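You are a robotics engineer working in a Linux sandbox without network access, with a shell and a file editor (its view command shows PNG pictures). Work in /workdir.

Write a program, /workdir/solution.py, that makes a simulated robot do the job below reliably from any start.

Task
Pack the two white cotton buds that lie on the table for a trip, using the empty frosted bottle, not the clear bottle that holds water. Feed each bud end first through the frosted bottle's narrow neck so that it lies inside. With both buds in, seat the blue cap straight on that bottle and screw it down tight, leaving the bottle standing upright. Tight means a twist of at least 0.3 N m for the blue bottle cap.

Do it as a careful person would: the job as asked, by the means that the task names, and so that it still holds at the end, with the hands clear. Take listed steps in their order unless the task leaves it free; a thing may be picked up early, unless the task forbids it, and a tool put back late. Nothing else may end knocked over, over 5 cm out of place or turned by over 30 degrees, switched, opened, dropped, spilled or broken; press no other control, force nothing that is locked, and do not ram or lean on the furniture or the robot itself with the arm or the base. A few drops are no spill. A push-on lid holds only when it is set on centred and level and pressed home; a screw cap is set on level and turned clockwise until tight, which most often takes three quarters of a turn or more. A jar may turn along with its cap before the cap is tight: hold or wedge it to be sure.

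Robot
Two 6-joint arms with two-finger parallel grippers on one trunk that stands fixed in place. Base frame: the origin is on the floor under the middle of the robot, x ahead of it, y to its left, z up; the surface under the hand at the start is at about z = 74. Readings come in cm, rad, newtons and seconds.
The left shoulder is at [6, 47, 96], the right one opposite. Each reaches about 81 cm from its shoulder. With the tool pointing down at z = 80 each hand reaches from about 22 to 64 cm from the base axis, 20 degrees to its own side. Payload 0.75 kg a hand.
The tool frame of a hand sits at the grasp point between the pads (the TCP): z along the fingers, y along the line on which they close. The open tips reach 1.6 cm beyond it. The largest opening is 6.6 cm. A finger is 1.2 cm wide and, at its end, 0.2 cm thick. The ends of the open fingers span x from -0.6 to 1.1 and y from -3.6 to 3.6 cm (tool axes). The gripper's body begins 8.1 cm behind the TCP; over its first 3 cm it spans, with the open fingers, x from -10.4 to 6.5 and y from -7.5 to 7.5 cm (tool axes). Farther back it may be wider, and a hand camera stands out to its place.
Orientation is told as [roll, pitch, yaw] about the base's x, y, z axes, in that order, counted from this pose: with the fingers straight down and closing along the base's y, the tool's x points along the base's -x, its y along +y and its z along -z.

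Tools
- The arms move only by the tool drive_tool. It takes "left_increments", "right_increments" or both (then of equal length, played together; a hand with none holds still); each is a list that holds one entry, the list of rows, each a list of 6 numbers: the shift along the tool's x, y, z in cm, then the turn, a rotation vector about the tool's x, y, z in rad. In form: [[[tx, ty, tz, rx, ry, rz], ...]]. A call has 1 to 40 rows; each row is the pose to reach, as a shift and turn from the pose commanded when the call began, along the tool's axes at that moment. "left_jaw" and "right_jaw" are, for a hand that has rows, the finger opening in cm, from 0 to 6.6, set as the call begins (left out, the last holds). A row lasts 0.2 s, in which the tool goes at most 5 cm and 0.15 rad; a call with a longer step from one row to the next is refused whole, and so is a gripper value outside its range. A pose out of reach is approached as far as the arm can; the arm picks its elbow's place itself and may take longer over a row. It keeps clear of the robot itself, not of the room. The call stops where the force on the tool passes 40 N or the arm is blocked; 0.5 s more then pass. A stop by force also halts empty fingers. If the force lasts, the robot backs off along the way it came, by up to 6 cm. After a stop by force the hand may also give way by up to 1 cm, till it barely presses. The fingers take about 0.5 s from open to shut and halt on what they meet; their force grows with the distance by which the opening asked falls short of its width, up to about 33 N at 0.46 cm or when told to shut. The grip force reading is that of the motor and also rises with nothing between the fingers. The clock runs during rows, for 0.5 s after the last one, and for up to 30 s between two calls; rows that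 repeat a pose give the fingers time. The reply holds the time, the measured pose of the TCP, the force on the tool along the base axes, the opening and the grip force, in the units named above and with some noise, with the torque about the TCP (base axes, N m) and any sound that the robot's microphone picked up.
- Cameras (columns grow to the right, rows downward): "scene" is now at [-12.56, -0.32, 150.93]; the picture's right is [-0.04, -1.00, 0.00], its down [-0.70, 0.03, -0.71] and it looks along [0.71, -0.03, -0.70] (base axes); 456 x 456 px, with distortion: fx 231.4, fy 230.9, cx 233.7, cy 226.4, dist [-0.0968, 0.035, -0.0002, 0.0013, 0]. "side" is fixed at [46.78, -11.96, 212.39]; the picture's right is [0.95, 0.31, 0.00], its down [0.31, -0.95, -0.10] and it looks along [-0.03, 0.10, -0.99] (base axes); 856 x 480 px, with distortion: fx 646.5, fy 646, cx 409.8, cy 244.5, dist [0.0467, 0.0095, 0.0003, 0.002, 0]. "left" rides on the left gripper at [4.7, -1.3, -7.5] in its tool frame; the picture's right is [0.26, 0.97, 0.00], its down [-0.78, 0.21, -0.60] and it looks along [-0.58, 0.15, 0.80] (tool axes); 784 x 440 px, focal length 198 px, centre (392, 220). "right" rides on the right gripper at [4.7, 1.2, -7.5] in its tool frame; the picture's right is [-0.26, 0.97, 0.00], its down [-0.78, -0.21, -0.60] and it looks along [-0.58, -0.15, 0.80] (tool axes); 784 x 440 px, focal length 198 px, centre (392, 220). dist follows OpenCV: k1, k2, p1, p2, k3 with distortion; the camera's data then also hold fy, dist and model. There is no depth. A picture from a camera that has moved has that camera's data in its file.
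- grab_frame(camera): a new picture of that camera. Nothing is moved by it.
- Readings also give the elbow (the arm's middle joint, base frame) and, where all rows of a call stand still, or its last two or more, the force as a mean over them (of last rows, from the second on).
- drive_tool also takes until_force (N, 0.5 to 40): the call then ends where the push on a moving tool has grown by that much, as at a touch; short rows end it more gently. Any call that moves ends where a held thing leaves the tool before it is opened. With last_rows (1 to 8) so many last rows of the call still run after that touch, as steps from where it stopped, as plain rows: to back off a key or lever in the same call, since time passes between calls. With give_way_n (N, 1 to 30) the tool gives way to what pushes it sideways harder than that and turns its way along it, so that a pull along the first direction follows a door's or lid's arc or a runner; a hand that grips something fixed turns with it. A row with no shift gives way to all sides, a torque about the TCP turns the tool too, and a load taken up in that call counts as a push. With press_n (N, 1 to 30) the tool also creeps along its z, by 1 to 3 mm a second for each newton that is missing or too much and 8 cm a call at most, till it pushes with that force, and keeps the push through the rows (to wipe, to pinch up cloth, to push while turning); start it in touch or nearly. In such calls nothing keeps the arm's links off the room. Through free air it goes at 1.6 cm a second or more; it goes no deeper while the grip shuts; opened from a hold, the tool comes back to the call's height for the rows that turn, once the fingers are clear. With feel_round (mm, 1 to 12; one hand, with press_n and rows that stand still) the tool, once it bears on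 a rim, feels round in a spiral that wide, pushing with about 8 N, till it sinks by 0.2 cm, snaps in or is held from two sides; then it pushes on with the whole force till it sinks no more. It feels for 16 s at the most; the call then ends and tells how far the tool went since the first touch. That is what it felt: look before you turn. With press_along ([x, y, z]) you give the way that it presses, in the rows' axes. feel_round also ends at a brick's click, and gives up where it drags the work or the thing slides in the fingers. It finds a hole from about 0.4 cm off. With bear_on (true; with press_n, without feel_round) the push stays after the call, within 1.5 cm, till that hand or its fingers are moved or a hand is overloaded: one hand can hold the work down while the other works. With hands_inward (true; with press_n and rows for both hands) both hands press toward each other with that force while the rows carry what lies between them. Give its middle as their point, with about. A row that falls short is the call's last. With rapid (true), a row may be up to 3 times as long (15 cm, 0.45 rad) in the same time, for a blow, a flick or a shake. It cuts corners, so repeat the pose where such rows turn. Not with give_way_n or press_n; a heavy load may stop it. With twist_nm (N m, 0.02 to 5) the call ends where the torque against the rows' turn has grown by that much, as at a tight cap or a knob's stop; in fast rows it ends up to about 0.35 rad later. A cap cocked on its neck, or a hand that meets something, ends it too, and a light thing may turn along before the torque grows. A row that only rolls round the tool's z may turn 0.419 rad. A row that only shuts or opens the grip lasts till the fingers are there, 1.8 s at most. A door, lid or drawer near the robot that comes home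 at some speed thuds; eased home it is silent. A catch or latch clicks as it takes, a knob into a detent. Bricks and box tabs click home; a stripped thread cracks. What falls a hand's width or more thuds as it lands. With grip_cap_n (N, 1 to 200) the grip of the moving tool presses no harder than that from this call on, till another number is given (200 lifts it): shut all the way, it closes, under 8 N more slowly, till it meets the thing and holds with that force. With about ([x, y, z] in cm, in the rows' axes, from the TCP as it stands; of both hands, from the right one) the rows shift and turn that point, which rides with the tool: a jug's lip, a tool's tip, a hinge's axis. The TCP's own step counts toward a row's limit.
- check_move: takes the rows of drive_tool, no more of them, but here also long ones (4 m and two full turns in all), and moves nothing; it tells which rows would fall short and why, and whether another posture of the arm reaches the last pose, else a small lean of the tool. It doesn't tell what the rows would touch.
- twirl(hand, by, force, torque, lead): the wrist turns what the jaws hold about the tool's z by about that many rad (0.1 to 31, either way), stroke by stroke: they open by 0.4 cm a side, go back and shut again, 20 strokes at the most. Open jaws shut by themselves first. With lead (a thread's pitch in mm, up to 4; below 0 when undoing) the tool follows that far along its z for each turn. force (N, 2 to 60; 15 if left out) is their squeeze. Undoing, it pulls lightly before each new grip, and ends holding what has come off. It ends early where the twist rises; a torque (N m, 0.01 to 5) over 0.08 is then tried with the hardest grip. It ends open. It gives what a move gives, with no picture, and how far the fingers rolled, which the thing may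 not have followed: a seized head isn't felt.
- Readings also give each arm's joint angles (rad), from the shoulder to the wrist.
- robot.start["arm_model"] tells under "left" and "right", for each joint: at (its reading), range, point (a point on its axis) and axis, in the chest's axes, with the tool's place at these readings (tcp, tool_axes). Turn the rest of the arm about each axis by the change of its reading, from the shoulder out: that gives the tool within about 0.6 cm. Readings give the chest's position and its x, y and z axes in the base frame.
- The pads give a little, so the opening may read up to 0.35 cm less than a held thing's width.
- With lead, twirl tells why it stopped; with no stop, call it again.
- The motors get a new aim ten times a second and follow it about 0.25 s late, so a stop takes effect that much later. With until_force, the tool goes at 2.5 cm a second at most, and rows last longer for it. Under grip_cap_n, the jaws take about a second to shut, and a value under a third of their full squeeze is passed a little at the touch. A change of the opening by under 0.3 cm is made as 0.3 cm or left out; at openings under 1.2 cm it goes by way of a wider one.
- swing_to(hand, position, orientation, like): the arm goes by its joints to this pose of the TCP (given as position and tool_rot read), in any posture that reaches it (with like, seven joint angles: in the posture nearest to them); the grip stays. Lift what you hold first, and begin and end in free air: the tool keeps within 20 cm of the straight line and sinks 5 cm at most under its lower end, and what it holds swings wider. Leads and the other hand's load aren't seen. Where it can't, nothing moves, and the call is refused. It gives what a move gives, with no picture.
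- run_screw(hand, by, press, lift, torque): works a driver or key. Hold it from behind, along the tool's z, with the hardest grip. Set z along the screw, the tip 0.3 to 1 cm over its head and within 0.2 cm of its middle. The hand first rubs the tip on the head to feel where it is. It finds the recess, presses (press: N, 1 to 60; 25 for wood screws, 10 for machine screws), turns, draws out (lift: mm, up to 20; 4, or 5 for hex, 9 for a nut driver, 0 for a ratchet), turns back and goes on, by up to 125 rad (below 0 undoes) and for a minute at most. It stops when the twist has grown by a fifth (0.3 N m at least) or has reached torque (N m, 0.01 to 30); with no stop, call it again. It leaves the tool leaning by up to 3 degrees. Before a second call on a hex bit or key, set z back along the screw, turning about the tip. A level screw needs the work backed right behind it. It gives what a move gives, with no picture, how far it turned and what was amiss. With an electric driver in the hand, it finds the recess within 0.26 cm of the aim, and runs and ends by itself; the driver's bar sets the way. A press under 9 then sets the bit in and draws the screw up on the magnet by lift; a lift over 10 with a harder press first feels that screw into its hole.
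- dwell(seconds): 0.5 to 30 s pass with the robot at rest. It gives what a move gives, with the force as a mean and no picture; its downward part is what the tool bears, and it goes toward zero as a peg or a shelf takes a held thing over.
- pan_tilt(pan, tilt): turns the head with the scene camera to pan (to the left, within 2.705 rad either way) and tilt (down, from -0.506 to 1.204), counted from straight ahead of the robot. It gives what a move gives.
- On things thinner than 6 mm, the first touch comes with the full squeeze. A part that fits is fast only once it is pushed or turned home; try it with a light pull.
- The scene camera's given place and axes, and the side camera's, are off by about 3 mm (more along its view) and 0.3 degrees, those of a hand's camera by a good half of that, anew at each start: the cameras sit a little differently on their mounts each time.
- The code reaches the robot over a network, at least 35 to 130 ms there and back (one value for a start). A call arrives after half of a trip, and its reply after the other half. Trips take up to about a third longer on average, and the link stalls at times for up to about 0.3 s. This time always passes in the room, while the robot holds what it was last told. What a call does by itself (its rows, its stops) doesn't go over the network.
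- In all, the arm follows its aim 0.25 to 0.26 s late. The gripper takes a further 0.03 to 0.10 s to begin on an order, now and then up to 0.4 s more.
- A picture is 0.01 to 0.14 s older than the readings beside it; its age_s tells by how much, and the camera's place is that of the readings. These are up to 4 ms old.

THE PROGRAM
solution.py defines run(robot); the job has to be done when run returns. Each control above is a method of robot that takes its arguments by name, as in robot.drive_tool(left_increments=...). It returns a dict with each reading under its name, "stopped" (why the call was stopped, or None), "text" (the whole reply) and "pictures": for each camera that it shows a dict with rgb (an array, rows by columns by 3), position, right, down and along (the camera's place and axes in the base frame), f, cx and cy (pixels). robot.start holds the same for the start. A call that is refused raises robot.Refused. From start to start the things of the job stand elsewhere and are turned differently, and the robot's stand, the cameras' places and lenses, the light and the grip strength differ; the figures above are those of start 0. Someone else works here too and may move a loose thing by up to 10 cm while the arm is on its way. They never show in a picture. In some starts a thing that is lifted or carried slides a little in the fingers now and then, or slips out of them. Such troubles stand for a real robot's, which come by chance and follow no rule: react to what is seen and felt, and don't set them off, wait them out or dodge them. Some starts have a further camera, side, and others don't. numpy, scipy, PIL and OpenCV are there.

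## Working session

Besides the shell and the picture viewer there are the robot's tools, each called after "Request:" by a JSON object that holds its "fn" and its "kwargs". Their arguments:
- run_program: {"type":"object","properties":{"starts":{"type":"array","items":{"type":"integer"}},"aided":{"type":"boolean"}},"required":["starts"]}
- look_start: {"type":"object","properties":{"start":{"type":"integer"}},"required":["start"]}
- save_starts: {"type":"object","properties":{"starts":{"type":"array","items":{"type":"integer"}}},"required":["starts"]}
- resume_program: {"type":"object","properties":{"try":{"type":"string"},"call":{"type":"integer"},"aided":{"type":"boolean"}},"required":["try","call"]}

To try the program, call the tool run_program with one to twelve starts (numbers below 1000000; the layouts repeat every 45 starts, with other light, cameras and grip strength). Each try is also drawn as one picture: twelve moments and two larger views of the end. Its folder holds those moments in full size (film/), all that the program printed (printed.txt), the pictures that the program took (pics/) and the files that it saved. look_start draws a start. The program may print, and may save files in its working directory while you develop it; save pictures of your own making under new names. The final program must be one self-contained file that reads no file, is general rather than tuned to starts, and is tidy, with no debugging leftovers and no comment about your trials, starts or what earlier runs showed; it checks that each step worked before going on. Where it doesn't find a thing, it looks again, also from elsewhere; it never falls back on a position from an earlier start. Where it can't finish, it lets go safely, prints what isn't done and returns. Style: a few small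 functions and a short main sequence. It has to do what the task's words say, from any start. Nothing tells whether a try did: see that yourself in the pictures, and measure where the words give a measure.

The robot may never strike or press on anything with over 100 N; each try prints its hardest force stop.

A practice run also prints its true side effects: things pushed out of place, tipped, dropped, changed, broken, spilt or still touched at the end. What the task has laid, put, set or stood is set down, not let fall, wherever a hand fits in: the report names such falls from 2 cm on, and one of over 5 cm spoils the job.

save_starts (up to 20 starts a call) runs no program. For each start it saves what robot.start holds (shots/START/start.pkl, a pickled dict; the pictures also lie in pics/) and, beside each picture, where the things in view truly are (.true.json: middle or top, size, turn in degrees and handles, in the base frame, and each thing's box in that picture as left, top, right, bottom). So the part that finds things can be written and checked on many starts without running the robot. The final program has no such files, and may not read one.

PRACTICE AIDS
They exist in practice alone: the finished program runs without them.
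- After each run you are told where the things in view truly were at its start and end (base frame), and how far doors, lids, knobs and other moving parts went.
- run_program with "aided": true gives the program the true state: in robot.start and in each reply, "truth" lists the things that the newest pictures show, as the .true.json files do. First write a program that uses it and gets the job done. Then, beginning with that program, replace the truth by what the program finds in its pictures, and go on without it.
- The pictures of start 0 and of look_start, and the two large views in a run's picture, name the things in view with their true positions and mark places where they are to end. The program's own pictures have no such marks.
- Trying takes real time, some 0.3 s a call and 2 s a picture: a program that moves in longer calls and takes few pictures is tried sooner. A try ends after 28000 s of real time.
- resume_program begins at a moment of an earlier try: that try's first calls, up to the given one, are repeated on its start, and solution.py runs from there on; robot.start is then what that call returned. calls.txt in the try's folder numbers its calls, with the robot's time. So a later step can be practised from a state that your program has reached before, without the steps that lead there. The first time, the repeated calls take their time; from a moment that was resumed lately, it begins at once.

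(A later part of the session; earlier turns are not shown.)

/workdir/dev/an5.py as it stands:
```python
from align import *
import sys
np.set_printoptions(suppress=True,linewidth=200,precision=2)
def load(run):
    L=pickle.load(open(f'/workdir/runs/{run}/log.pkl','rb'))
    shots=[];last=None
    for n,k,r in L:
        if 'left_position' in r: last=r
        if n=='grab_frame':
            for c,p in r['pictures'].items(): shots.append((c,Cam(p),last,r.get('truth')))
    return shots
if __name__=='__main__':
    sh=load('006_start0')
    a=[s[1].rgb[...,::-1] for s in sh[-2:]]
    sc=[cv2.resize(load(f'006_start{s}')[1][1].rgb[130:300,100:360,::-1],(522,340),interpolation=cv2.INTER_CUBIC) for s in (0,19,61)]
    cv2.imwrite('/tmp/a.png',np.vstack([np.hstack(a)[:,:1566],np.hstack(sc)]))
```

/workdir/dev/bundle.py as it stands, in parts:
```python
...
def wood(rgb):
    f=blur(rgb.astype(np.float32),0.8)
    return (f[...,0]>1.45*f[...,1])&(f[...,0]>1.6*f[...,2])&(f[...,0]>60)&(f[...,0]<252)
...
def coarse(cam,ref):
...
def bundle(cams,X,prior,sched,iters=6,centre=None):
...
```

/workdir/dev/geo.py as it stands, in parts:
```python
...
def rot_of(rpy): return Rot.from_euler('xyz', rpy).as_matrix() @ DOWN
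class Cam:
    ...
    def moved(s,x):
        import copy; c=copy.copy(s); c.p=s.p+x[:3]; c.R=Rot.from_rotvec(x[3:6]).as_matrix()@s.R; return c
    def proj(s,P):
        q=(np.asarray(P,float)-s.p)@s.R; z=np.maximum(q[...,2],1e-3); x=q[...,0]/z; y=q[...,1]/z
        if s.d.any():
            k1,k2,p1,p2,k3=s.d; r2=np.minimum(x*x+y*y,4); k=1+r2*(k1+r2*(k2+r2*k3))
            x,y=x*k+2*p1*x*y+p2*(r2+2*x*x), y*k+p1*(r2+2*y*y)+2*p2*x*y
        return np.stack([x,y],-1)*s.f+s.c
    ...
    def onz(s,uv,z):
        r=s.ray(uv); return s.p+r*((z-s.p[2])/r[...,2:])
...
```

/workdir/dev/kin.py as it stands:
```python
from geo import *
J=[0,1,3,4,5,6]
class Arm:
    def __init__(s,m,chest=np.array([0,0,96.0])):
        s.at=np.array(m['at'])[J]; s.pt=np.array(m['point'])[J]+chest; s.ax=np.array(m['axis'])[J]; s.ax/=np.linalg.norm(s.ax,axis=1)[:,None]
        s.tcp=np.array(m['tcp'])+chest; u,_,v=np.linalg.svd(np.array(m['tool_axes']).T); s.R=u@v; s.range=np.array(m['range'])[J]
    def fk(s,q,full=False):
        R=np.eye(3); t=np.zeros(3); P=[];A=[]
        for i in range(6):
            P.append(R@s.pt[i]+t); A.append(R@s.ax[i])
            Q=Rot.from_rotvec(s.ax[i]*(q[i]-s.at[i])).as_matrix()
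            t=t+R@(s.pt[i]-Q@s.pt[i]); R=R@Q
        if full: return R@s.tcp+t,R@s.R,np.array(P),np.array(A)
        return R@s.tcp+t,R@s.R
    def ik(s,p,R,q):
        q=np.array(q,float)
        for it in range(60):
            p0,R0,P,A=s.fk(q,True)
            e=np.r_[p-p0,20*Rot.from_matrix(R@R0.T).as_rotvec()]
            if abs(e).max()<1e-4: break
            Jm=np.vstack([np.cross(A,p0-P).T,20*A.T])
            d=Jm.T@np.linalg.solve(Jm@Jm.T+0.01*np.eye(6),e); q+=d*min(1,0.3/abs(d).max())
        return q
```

```bash
cd /workdir/dev; cat > an7.py <<'E'
from kin import *
import sys
np.set_printoptions(suppress=True,linewidth=220,precision=2)
for s in (6,0,19,33,61,100):
  D=pickle.load(open(f'/tmp/cal{s}.pkl','rb')); st=pickle.load(open(f'/workdir/shots/{s%45}/start.pkl','rb'))
  for h in ('left','right'):
    arm=Arm(st['arm_model'][h]); d=[v for v in D if v[0]==h]; pre=[]
    for v in d:
        l=v[1]; q=np.array(l[h+'_joint angles'])[J]; p,R,P,A=arm.fk(q,True)
        tau=np.array([np.cross(p-P[i],[0,0,-1])@A[i] for i in range(6)])/30
        Rr=rot_of(l[h+'_tool_rot']); pre.append((q,p,R,tau,Rr.T@(v[2]-l[h+'_position']),v[4],v[6]))
    def model(th,e):
        q,p,R,tau,cp,x,sd=e
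        p2,R2=arm.fk(q+th[:6]+th[12:18]*tau)
        return np.r_[p2+R2@(cp+th[6:9])-p-R@cp+th[18:21],Rot.from_matrix(R2@Rot.from_rotvec(th[9:12]).as_matrix()@R.T).as_rotvec()]-x
    for sag in (1e-6,0.03):
        sd=np.r_[[0.1]*6,[0.2]*3,[0.004]*3,[sag]*6,2,2,2]
        f=lambda th:np.array([model(th,e) for e in pre]); w=np.array([np.hypot(e[6],[.03,.03,.03,.001,.001,.001]) for e in pre])
        th=least_squares(lambda th:np.r_[(f(th)/w).ravel(),th/sd],np.zeros(21),x_scale=sd).x
        r=f(th).std(0); r[3:]=np.degrees(r[3:])
        print(s,h[0],'off',np.degrees(th[:6]),'cam',th[6:9],'base',th[18:],'res',r,'sag',np.degrees(th[13:18]) if sag>1e-3 else '')
E
python3 an7.py
```

```text
6 l off [ 0.39  0.15 -0.04 -1.11 -5.64 -2.  ] cam [0.17 0.01 0.  ] base [-1.84  0.14  0.  ] res [0.14 0.11 0.08 0.21 0.12 0.26] sag 
6 l off [ 0.35  0.57 -0.92 -1.11 -5.63 -2.03] cam [0.18 0.02 0.11] base [-1.91  0.16  0.14] res [0.14 0.11 0.08 0.15 0.17 0.24] sag [-0.19  0.72  0.98 -0.58 -0.01]
6 r off [-0.78 -0.3   0.41  3.08  1.71  4.4 ] cam [ 0.1   0.36 -0.3 ] base [ 0.91 -0.08 -0.05] res [0.07 0.07 0.03 0.09 0.1  0.13] sag 
6 r off [-0.78  0.32 -0.21  3.08  1.72  4.38] cam [ 0.1   0.35 -0.27] base [ 0.85 -0.12  0.03] res [0.08 0.07 0.04 0.09 0.07 0.13] sag [-0.26  0.41 -0.25 -0.31 -0.01]
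0 l off [ 1.04 -0.06 -0.05 -2.54  2.03 -2.9 ] cam [-0.27  0.05  0.11] base [ 1.02 -0.17 -0.14] res [0.05 0.05 0.04 0.14 0.05 0.08] sag 
0 l off [ 1.02  0.24 -0.34 -2.54  2.02 -2.92] cam [-0.27  0.05  0.13] base [ 0.98 -0.16 -0.08] res [0.05 0.05 0.04 0.12 0.08 0.07] sag [-0.12  0.2   0.43 -0.17 -0.01]
0 r off [ 0.67  0.68 -0.36 -3.67  0.66  2.28] cam [ 0.28  0.01 -0.09] base [0.11 0.32 0.16] res [0.04 0.04 0.05 0.12 0.05 0.04] sag 
0 r off [ 0.67 -0.12  0.4  -3.67  0.65  2.27] cam [ 0.28  0.02 -0.13] base [0.18 0.38 0.06] res [0.05 0.04 0.05 0.1  0.06 0.04] sag [ 0.33 -0.48 -0.13  0.07 -0.  ]
19 l off [-0.48 -0.71  0.3   2.91 -1.29  3.01] cam [-0.06 -0.17 -0.17] base [-0.11  0.31 -0.53] res [0.06 0.08 0.07 0.15 0.09 0.12] sag 
19 l off [-0.49 -0.09 -0.04  2.9  -1.3   3.  ] cam [-0.05 -0.16 -0.18] base [-0.18  0.35 -0.47] res [0.06 0.08 0.08 0.12 0.1  0.12] sag [-0.24  0.13  0.49 -0.01 -0.  ]
19 r off [ 0.43  0.16 -0.17 -1.65  0.63  3.5 ] cam [-0.05 -0.03 -0.14] base [ 0.06  0.3  -0.31] res [0.06 0.05 0.03 0.05 0.05 0.03] sag 
19 r off [ 0.44  0.24 -0.13 -1.65  0.62  3.51] cam [-0.05 -0.03 -0.15] base [ 0.06  0.29 -0.3 ] res [0.06 0.05 0.04 0.04 0.04 0.03] sag [-0.02 -0.05 -0.   -0.12 -0.  ]
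33 l off [-0.23  0.66 -0.55 -0.38 -0.22  4.74] cam [-0.08 -0.06 -0.16] base [-0.57  0.51  0.1 ] res [0.05 0.04 0.06 0.1  0.07 0.05] sag 
33 l off [-0.22  0.39 -0.25 -0.38 -0.22  4.75] cam [-0.08 -0.06 -0.18] base [-0.54  0.49  0.05] res [0.05 0.04 0.06 0.1  0.06 0.05] sag [ 0.11 -0.21 -0.36  0.07  0.  ]
33 r off [ 0.37  0.28 -0.08 -0.98 -0.46 -4.  ] cam [ 0.01 -0.09  0.1 ] base [-0.07  0.54  0.15] res [0.05 0.06 0.04 0.1  0.04 0.04] sag 
33 r off [ 0.37  0.27  0.03 -0.97 -0.47 -4.  ] cam [ 0.01 -0.09  0.09] base [-0.07  0.54  0.14] res [0.06 0.06 0.04 0.1  0.04 0.04] sag [ 0.01 -0.1  -0.    0.01  0.  ]
61 l off [-1.5   0.02  0.19  3.29 -0.45 -0.93] cam [-0.19 -0.02  0.23] base [-0.31 -0.14 -0.15] res [0.06 0.04 0.04 0.09 0.05 0.03] sag 
61 l off [-1.49 -0.23  0.35  3.29 -0.44 -0.92] cam [-0.2  -0.03  0.23] base [-0.28 -0.16 -0.18] res [0.06 0.04 0.04 0.08 0.05 0.03] sag [ 0.1  -0.08 -0.31  0.    0.  ]
61 r off [ 1.27 -0.25 -0.01 -2.38 -1.47  2.35] cam [ 0.18  0.19 -0.21] base [-0.02 -0.21 -0.17] res [0.05 0.03 0.04 0.08 0.07 0.04] sag 
61 r off [ 1.29  0.03 -0.14 -2.37 -1.48  2.36] cam [ 0.17  0.19 -0.2 ] base [-0.04 -0.24 -0.12] res [0.06 0.03 0.05 0.07 0.05 0.04] sag [-0.11  0.07  0.27 -0.23 -0.  ]
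100 l off [ 0.35  0.1  -0.26 -0.84 -0.36  1.62] cam [ 0.02  0.14 -0.03] base [-0.44  0.32 -0.14] res [0.04 0.02 0.03 0.05 0.05 0.03] sag 
100 l off [ 0.36  0.06 -0.1  -0.85 -0.37  1.62] cam [ 0.02  0.14 -0.05] base [-0.43  0.32 -0.16] res [0.04 0.03 0.03 0.05 0.05 0.03] sag [ 0.02 -0.13  0.16  0.04 -0.  ]
100 r off [-0.32  0.19 -0.03  0.9  -1.24  3.83] cam [-0.06  0.05 -0.04] base [-0.63  0.22  0.15] res [0.05 0.03 0.03 0.06 0.06 0.04] sag 
100 r off [-0.32  0.23 -0.06  0.9  -1.24  3.83] cam [-0.06  0.05 -0.04] base [-0.63  0.21  0.16] res [0.06 0.04 0.03 0.07 0.05 0.04] sag [-0.01  0.03  0.08 -0.11  0.  ]
```

```bash
cd /workdir/dev
cat > an8.py <<'E'
from bundle import *
from an5 import load
np.set_printoptions(suppress=True,linewidth=220,precision=2)
out=[]
for s,b,ids in ((33,(40.8,7.2),(0,4,9,13,16,21)),):
    sh=load(f'006_start{s}')[2:26]; D=pickle.load(open(f'/tmp/cal{s}.pkl','rb'))
    C=[v[1].moved(d[4]) for v,d in zip(sh,D)]
    sc=[]
    for i,c in enumerate(C):
        P=np.array([[*b,74],[*b,82],[*b,90.3]]); uv=c.proj(P); ok=(uv[:,0]>20).all()&(uv[:,0]<760).all()&(uv[:,1]>15).all()&(uv[:,1]<420).all()
        if ok and c.rgb[uv[:,1].astype(int),uv[:,0].astype(int)].max(1).min()>110: sc.append((np.degrees(np.arctan2(c.p[2]-84,np.hypot(*(c.p[:2]-b)))),i))
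    print(sorted(sc))
    for e,i in sorted(sc)[:4]:
        c=C[i]; d=np.r_[c.p[:2]-b,0]; d/=np.linalg.norm(d); u=np.cross([0,0,1],d)
        Z,U=np.meshgrid(np.arange(93,71,-0.025),np.arange(-5,5,0.025),indexing='ij')
        uv=c.proj(np.r_[b,0]+U[...,None]*u+Z[...,None]*[0,0,1]).astype(np.float32)
        im=cv2.remap(c.rgb[...,::-1],uv[...,0],uv[...,1],cv2.INTER_CUBIC)
        for z in range(0,19): 
            y=int((19-z)/0.025); cv2.line(im,(0,y),(40,y),(0,255,0),1); cv2.line(im,(195,y),(205,y),(0,255,0),1); cv2.putText(im,str(z),(0,y-2),0,0.45,(0,255,0),1)
        for r in (-3,-1.5,1.5,3): 
            for y in range(0,880,20): im[y:y+3,int((r+5)/0.025)]=(0,255,0)
        out.append(im)
cv2.imwrite('/tmp/a.png',np.hstack(out))
E
python3 an8.py
```

```text
[(np.float64(25.608950543195867), 22), (np.float64(50.6665757697776), 3), (np.float64(57.0666621920275), 13), (np.float64(58.12484693997901), 11), (np.float64(64.77456021284326), 16), (np.float64(65.28277520951687), 20), (np.float64(69.00323547383039), 4), (np.float64(71.3891175257736), 2), (np.float64(73.69176402240886), 1), (np.float64(82.99171318112663), 5)]
```

View /tmp/a.png

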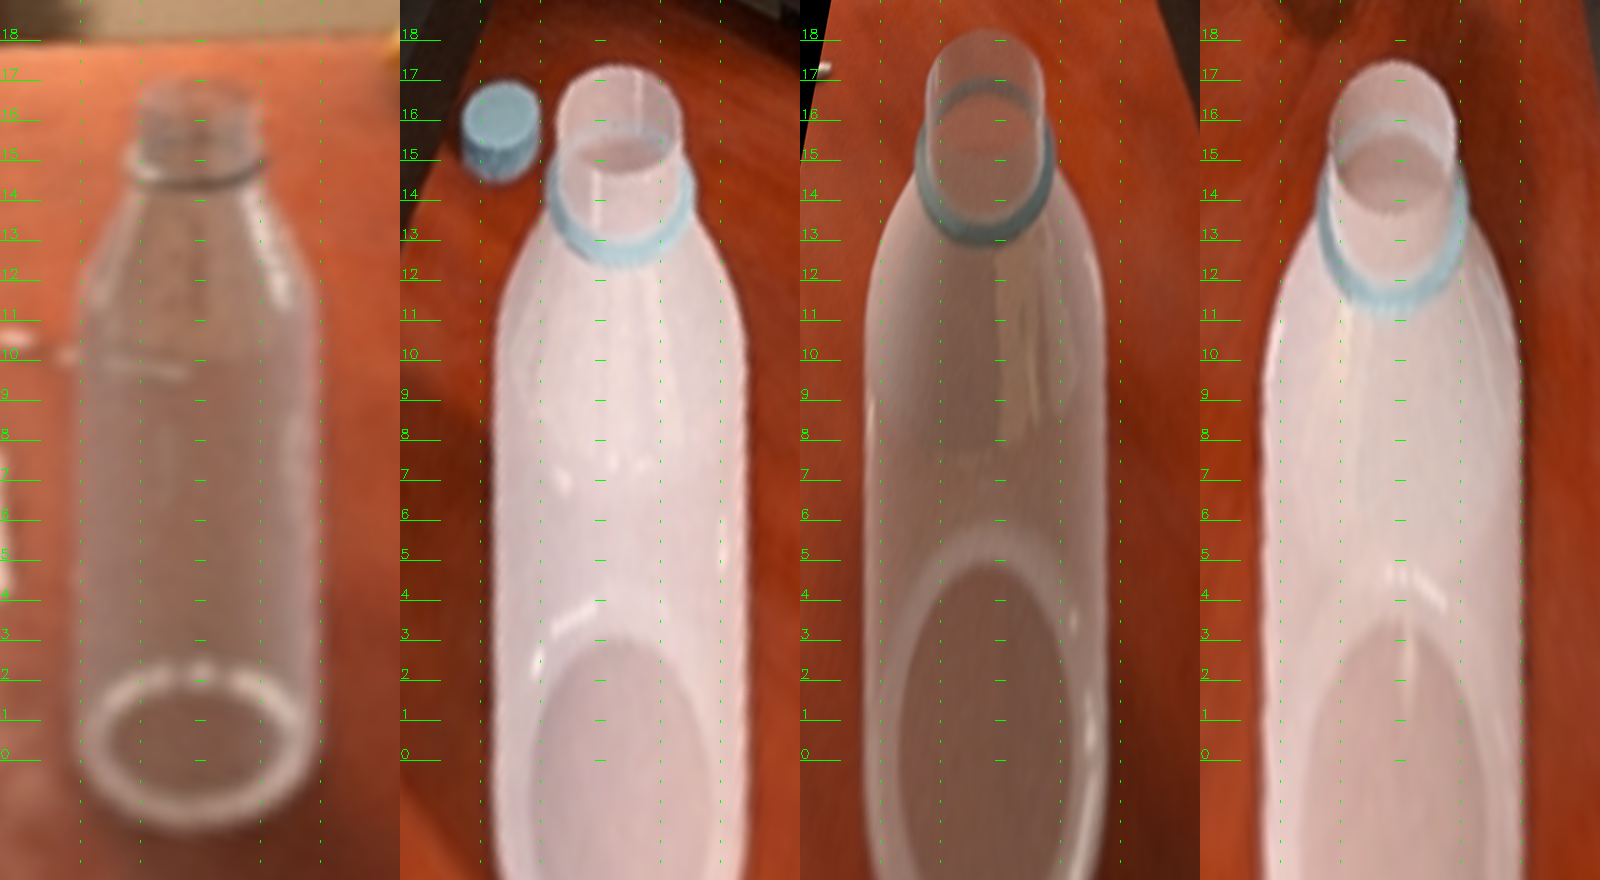

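```bash
cd /workdir/dev
cat > an9.py <<'E'
from kin import *
np.set_printoptions(suppress=True,linewidth=220,precision=2)
rows=[]
for s in (6,0,19,33,61,100):
    L=pickle.load(open(f'/workdir/runs/006_start{s}/log.pkl','rb')); st=pickle.load(open(f'/workdir/shots/{s%45}/start.pkl','rb'))
    prev={h:np.array(st[h+'_joint angles'])[J] for h in ('left','right')}
    for i,(n,k,r) in enumerate(L):
        if n=='swing_to':
            h=k['hand']; arm=Arm(st['arm_model'][h]); q0=np.array(r[h+'_joint angles'])[J]; dq=q0-prev[h]; prev[h]=q0
            if L[i+1][0]!='dwell': continue
            r2=L[i+1][2]; q=np.array(r2[h+'_joint angles'])[J]
            if abs(q[4])<0.3: continue
            qc=arm.ik(np.array(k['position']),rot_of(k['orientation']),q); p,R,P,A=arm.fk(q,True)
            Jm=np.vstack([np.cross(A,p-P).T/100,A.T]); tau=Jm.T@np.r_[r2[h+'_wrist_force'],r2[h+'_wrist_torque']]
            G=np.array([[np.cross(x-P[j],[0,0,-1])@A[j]/100 for x in (P[2],P[4],p)] for j in range(6)])
            rows.append((s,h,qc-q,tau,G,dq,q-q0))
lag=np.array([r[2] for r in rows])*1000; tau=np.array([r[3] for r in rows]); G=np.array([r[4] for r in rows]); dq=np.array([r[5] for r in rows]); cr=np.array([r[6] for r in rows])*1000
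for j in range(6):
    cols=[tau[:,j]]+({1:[G[:,1,0],G[:,1,1],G[:,1,2]],2:[G[:,2,1],G[:,2,2]],3:[G[:,3,2]],4:[G[:,4,2]]}.get(j,[]))+[np.ones(len(rows))]
    A=np.array(cols).T; c=np.linalg.lstsq(A,lag[:,j],rcond=None)[0]
    m=abs(dq[:,j])>0.05; f=tau[m,j]*np.sign(dq[m,j])
    print(j,'coef',c,'res',(A@c-lag[:,j]).std().round(2),'fric tau',f.mean().round(3),f.std().round(3),'creep',(cr[m,j]*np.sign(dq[m,j])).mean().round(2), 'pos/neg',tau[dq[:,j]>0.05,j].mean().round(2),tau[dq[:,j]<-0.05,j].mean().round(2))
for r in rows[:11]: print(r[2]*1000,r[3],np.sign(r[5]),r[6]*1000)
E
python3 an9.py
```

```text
0 coef [-2.37 -0.01] res 2.31 fric tau -0.235 0.411 creep 0.68 pos/neg -0.29 0.16
1 coef [  -2.14  984.14 -766.57 -134.85  234.37] res 14.93 fric tau -0.036 1.916 creep 1.42 pos/neg 0.17 0.36
2 coef [ -1.29 -84.57 -14.29  22.23] res 4.49 fric tau -3.533 2.014 creep 2.08 pos/neg -4.17 3.1
3 coef [ -4.07 -89.61  -0.24] res 4.0 fric tau -0.101 0.366 creep 1.3 pos/neg 0.02 0.25
4 coef [  0.26 -21.95   0.38] res 4.84 fric tau 1.101 2.738 creep 1.79 pos/neg 0.9 -1.37
5 coef [-7.55 -0.06] res 5.33 fric tau -0.032 0.06 creep 1.56 pos/neg -0.03 0.03
[  2.98   0.83 -14.84   2.05  -0.6    2.08] [-0.19  0.63  3.71 -0.07  2.65 -0.  ] [ 1.  1. -1. -1. -1. -1.] [ 1.  2. -2. -2. -3.  0.]
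[  3.29  -4.48 -13.12  -0.71   2.48   0.36] [-0.29  0.77  3.2  -0.17  2.64  0.05] [ 1.  1. -1.  0.  1. -1.] [ 0.  0. -2.  0.  0. -4.]
[ -1.17 -13.01   0.14  -2.13  -6.49   5.14] [-0.03  3.02  5.33  0.04  5.18 -0.04] [ 1.  1. -1.  1.  1.  1.] [ 0.  4. -7.  0.  7.  5.]
[ -1.73 -45.72  -1.43  -0.47  -0.95  -1.47] [ 0.21  0.08 -4.57  0.13 -3.93  0.02] [-1. -1.  1. -1. -1. -1.] [ 0.  0.  0.  0.  0. -2.]
[  1.23 -26.33  -3.79   1.48  -3.04  -2.3 ] [-0.73 -1.73 -4.23 -0.07 -2.39  0.06] [ 1. -1.  1.  1. -1. -1.] [  1.   0.   6.  -4. -12.  -2.]
[ -2.45  -4.35 -11.96 -26.64   7.18  27.48] [-0.17 -2.73  0.91  0.22  0.28  0.07] [-1.  1. -1. -1.  1.  1.] [ 0.  0. -1. -2.  0.  2.]
[ -0.28 -49.4    2.25  12.93  -3.8   -8.28] [-0.39  4.41 -0.75  0.02 -1.   -0.12] [-1.  1. -1.  1.  1.  1.] [0. 0. 0. 2. 0. 0.]
[  4.89 -46.07 -13.26  -7.71   6.12  -2.25] [-0.63  4.14  1.62  0.35 -0.32  0.12] [ 1. -1. -1. -1.  1. -1.] [ 0.  0. -2. -1.  0.  0.]
[ -2.01 -41.71  -0.5    2.04   2.61   2.09] [ 0.04 -0.18 -4.81 -0.06 -4.05 -0.02] [-1. -1.  1.  1.  1.  1.] [-4.  0.  0.  7.  4.  2.]
[ -4.31 -30.05   1.19   0.74  -4.13   5.65] [ 0.36 -0.01 -3.95  0.3  -2.31 -0.02] [-1. -1.  1.  1. -1.  1.] [ 0. -1.  2.  0.  0.  2.]
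[  3.08  -3.52 -13.11  -0.19   3.98  -3.88] [ 0.    1.13  4.89 -0.01  2.84  0.06] [ 1.  1. -1.  0.  1. -1.] [ 0.  0. -2.  0.  2. -2.]
```

```bash
cd /workdir/dev; sed -i "s/tau=Jm.T@np.r_\[r2\[h+'_wrist_force'\],r2\[h+'_wrist_torque'\]\]/tau=np.r_[Jm[:3,:3].T@r2[h+'_wrist_force'],Jm[3:,3:].T@r2[h+'_wrist_torque']]/; s/for r in rows\[:11\]/for r in rows[:0]/" an9.py; python3 an9.py; cat > /tmp/t.py <<'E'
import pickle
L=pickle.load(open('/workdir/runs/006_start0/log.pkl','rb'))
print(L[6][2]['text'].replace('\n',' | '))
E
python3 /tmp/t.py
```

```text
0 coef [-1.85 -0.01] res 2.36 fric tau -0.231 0.496 creep 0.68 pos/neg -0.31 0.13
1 coef [  -1.95 1009.76 -785.01 -137.5   239.78] res 14.96 fric tau -0.005 2.097 creep 1.42 pos/neg 0.2 0.33
2 coef [ -1.23 -82.8  -14.73  21.85] res 4.56 fric tau -3.704 2.192 creep 2.08 pos/neg -4.35 3.26
3 coef [ -8.97 -80.39  -0.36] res 4.08 fric tau -0.088 0.069 creep 1.3 pos/neg -0.09 0.08
4 coef [ -8.36 -15.55   0.34] res 4.0 fric tau -0.301 0.182 creep 1.79 pos/neg -0.28 0.32
5 coef [-7.56 -0.06] res 5.33 fric tau -0.032 0.06 creep 1.56 pos/neg -0.03 0.03
clock: 7.7 | left_position: [40.8, 28.01, 99.53] | left_tool_rot: [0.0, 0.019, -0.496] | left_wrist_force: [-10.1, 7.6, -1.8] | left_mean force: [-11.57, 7.43, -2.74] | left_wrist_torque: [0.09, 0.35, 0.03] | left_gripper_width: 6.6 | left_finger_force: 0.1 | left_joint angles: [0.499, 0.155, 0.0, 1.592, 0.0, 1.415, 0.002] | left_elbow: [15.19, 42.0, 124.7] | right_position: [34.43, -46.91, 111.17] | right_tool_rot: [0.0, 0.028, -0.002] | right_wrist_force: [12.3, 0.2, 4.3] | right_mean force: [12.16, 1.04, 4.49] | right_wrist_torque: [0.03, -0.24, -0.03] | right_gripper_width: 6.6 | right_finger_force: 0.1 | right_joint angles: [0.002, -0.218, 0.0, 1.635, 0.002, 1.751, 0.003] | right_elbow: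 [5.3, -47.0, 126.59] | chest position: [0.0, 0.0, 96.0] | chest axes: [[1.0, 0.0, 0.0], [0.0, 1.0, 0.0], [0.0, 0.0, 1.0]] | head pan, tilt: [0.0, 0.848]
```

```bash
cd /workdir/dev; cat >> an9.py <<'E'
print()
for j in range(6):
    m=abs(dq[:,j])>0.04
    g={1:[G[:,1,0],G[:,1,1],G[:,1,2]],2:[G[:,2,1],G[:,2,2]],3:[G[:,3,2]],4:[G[:,4,2]]}.get(j,[])
    for extra in ([],[np.sign(dq[:,j])*abs(g[-1])] if g else None):
        if extra is None: continue
        A=np.array([np.sign(dq[:,j])]+g+extra).T[m]; r=least_squares(lambda c:A@c-lag[m,j],np.zeros(A.shape[1]),loss='cauchy',f_scale=2); print(j,r.x,np.median(abs(r.fun)).round(2),r.fun.std().round(2))
E
python3 an9.py | tail -10
```

```text
0 [2.44] 0.64 1.21
1 [ 18.28  -7.13 -34.71 -11.21] 1.88 8.31
1 [  8.2   -3.5  -22.09 -24.93  20.81] 1.23 8.39
2 [  5.83 -21.6   -1.53] 2.08 3.9
2 [  4.51 -24.91   1.51   4.04] 2.04 3.92
3 [  2.49 -61.28] 3.13 5.92
3 [    3.48 -1173.86 -1124.03] 3.25 5.9
4 [  3.51 -10.01] 2.7 3.77
4 [ 3.46 -9.29  1.64] 2.68 3.78
5 [3.08] 2.29 4.79
```

```bash
cd /workdir/dev; cat > an10.py <<'E'
from geo import *
import json
np.set_printoptions(suppress=True,linewidth=220,precision=2)
S={}
for s in range(45):
    d=pickle.load(open(f'/workdir/shots/{s}/start.pkl','rb'))
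    for cam in ('scene','left','right'):
        c=Cam(d['pictures'][cam]); t=json.load(open(f'/workdir/shots/{s}/pics/000_{cam}.true.json'))['things']
        f=c.rgb.astype(float); w=(f[...,0]>1.6*f[...,1])&(f[...,0]>60); wood=np.median(f[w],0); S.setdefault((cam[0]=='s','wood'),[]).append(np.r_[wood,wood[1]/wood[0],wood[2]/wood[0]])
        for x in t:
            if 'box' in x and x['name'] in('blue bottle cap','white bottle cap','frosted bottle'):
                l,tp,r,b=x['box']; u,v=(l+r)//2,(tp+b)//2
                if 2<u<f.shape[1]-2 and 2<v<f.shape[0]-2:
                    p=np.median(f[v-1:v+2,u-1:u+2].reshape(-1,3),0); S.setdefault((cam[0]=='s',x['name']),[]).append(np.r_[p,p[1]/p[0],p[2]/p[0]])
for k,v in sorted(S.items()): print(k,len(v),*np.percentile(v,[0,10,50,90,100],axis=0))
d=pickle.load(open(f'/workdir/shots/0/start.pkl','rb')); c=Cam(d['pictures']['scene']); print([c.onz([228,315],z) for z in (83.3,80)])
from an5 import load
from bundle import *
sh=load('006_start6')[2:26]; D=pickle.load(open(f'/tmp/cal6.pkl','rb')); C=[v[1].moved(d[4]) for v,d in zip(sh,D)]
ims=[]
for i in (2,15):
    c=C[i]; im=c.rgb[...,::-1].copy()
    for x in (16,18,20):
        for z,col in ((83.3,(0,255,0)),(79.3,(255,0,255))):
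            for p in c.proj([[x,y,z] for y in np.arange(-60,60,2.)]): 
                if abs(p).max()<2000: cv2.circle(im,tuple(p.astype(int)),1,col,-1)
    ims.append(im)
def finger(w,s):
    return np.array([[x,s*(w/2+y),z] for z,xs,t in ((1.8,(-0.8,0.8),0.4),(-1.5,(-1.6,1.9),1.3),(-3.2,(-2,3.5),2.0),(-5.5,(-2.6,3.5),2.4),(-7,(-2.6,2.5),2.4)) for x in xs for y in (-0.1,t)])
for i in (0,12):
    c=sh[i][1]; h=sh[i][0]; l=sh[i][2]; im=c.rgb[...,::-1].copy(); R=rot_of(l[h+'_tool_rot'])
    for s in (1,-1):
        P=finger(6.6,s)@R.T+l[h+'_position']
        for k in range(0,16,4): cv2.polylines(im,[cv2.convexHull(c.proj(P[k:k+8]).astype(np.int32))],True,(0,255,0),1)
    ims.append(im)
cv2.imwrite('/tmp/a.png',np.vstack([np.hstack(ims[:2]),np.hstack(ims[2:])]))
E
python3 an10.py
```

```text
(False, 'blue bottle cap') 70 [107. 134. 148.   1.   1.] [124.9  155.8  168.     1.17   1.21] [145.5  179.   195.5    1.23   1.32] [193.   234.2  253.1    1.3    1.42] [254.   255.   255.     1.49   1.78]
(False, 'frosted bottle') 74 [96.   64.   55.    0.61  0.52] [119.3   97.2   89.3    0.74   0.67] [163.   135.5  124.5    0.85   0.8 ] [222.8  201.8  201.7    0.91   0.91] [254.   254.   254.     1.     1.05]
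(False, 'white bottle cap') 10 [214.   210.   209.     0.94   0.88] [229.3  221.7  210.8    0.95   0.88] [253.5  242.5  223.5    0.99   0.96] [255.   255.   251.1    1.     0.99] [255.   255.   252.     1.     0.99]
(False, 'wood') 90 [93.   36.   17.    0.38  0.17] [124.    50.    25.9    0.39   0.19] [145.    58.    32.     0.41   0.21] [187.3   75.3   42.     0.43   0.25] [254.   116.    61.     0.49   0.29]
(True, 'blue bottle cap') 38 [107.   138.   143.     1.04   1.02] [118.7  144.4  154.7    1.14   1.18] [138.5  170.5  182.5    1.22   1.3 ] [191.6  219.6  241.3    1.28   1.39] [221.   249.   255.     1.34   1.47]
(True, 'frosted bottle') 45 [118.    83.    71.     0.69   0.59] [126.   102.    94.     0.74   0.66] [143.   115.   106.     0.8    0.75] [162.6  140.   132.4    0.86   0.82] [202.   162.   151.     0.92   0.87]
(True, 'white bottle cap') 10 [236.   233.   213.     0.91   0.84] [243.2  233.9  218.4    0.95   0.89] [255.   244.5  236.5    0.98   0.95] [255. 255. 254.   1.   1.] [255. 255. 254.   1.   1.]
(True, 'wood') 45 [105.    42.    21.     0.36   0.18] [110.4   44.4   22.4    0.39   0.2 ] [134.    53.    29.     0.41   0.22] [151.6   64.    35.     0.43   0.24] [178.    76.    42.     0.44   0.25]
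[array([17.46,  0.22, 83.3 ]), array([18.92,  0.25, 80.  ])]
```

View /tmp/a.png

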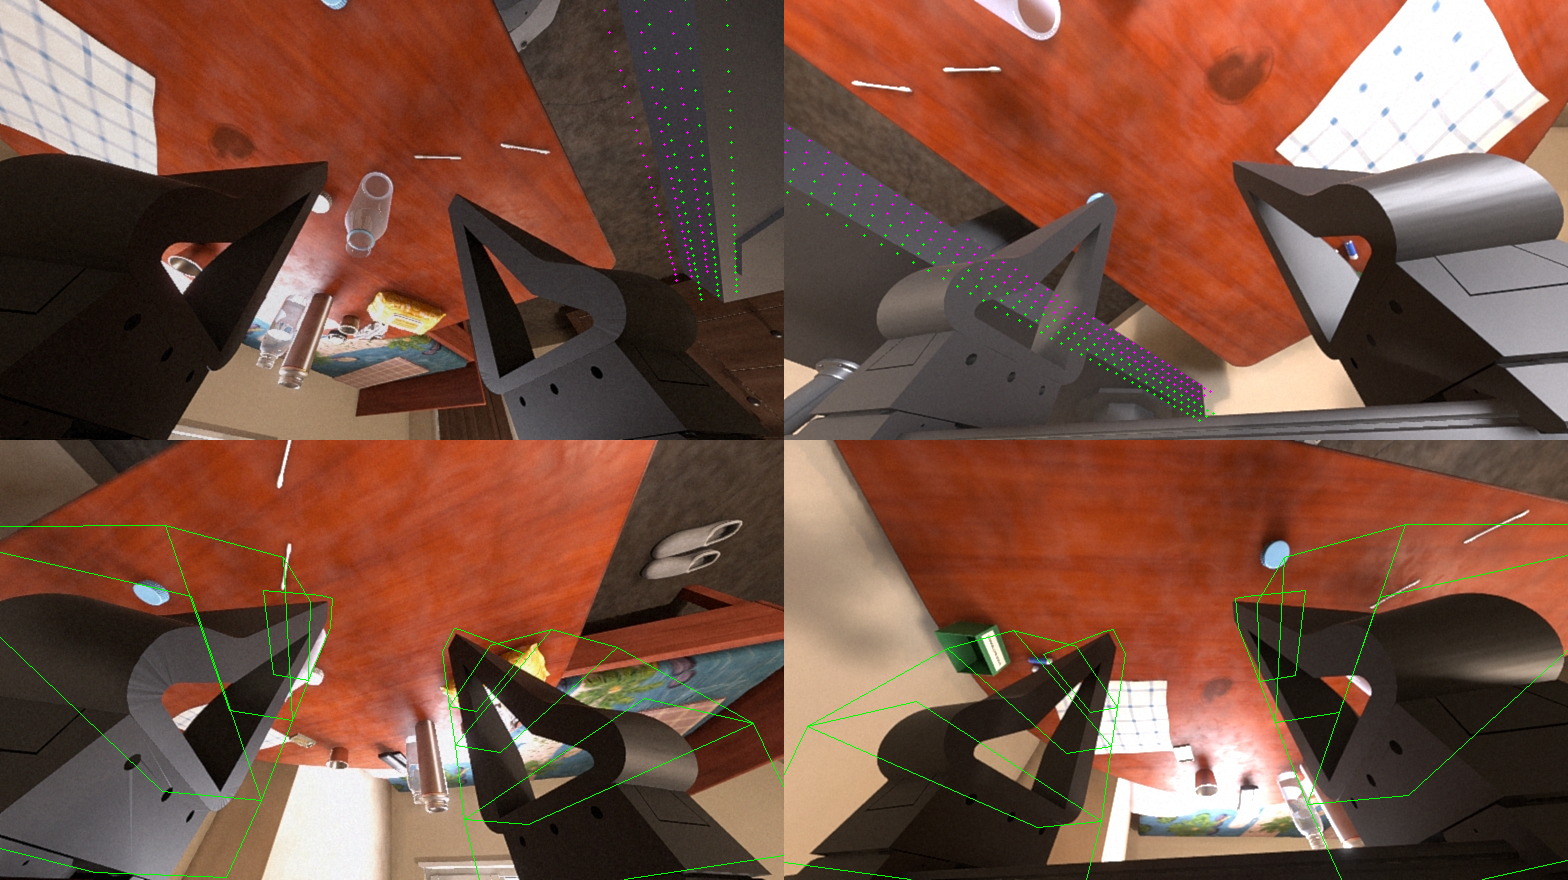

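```bash
cd /workdir/dev; cat > an11.py <<'E'
from an5 import *
out=[]
for run,i in (('006_start6',2),('006_start100',2)):
  h,c,l,_=load(run)[i]; R=rot_of(l[h+'_tool_rot'])
  for s in (1,-1):
    Z,X=np.meshgrid(np.arange(-7,3,0.0167),np.arange(-3,3.5,0.0167),indexing='ij')
    uv=c.proj(np.stack([X,np.full_like(X,3.3*s),Z],-1)@R.T+l[h+'_position']).astype(np.float32)
    im=cv2.remap((255*(c.rgb[...,::-1]/255)**0.5).astype(np.uint8),uv[...,0],uv[...,1],cv2.INTER_CUBIC)
    for z in range(-6,3):
        cv2.putText(im,str(z),(0,int((z+7)*60)),0,0.5,(0,255,0),1)
        for x in range(-2,4): cv2.circle(im,(int((x+3)*60),int((z+7)*60)),2 if x else 3,(0,255,0),-1)
    out.append(im)
cv2.imwrite('/tmp/a.png',np.hstack(out))
E
python3 an11.py
```

```text
(no output)
```

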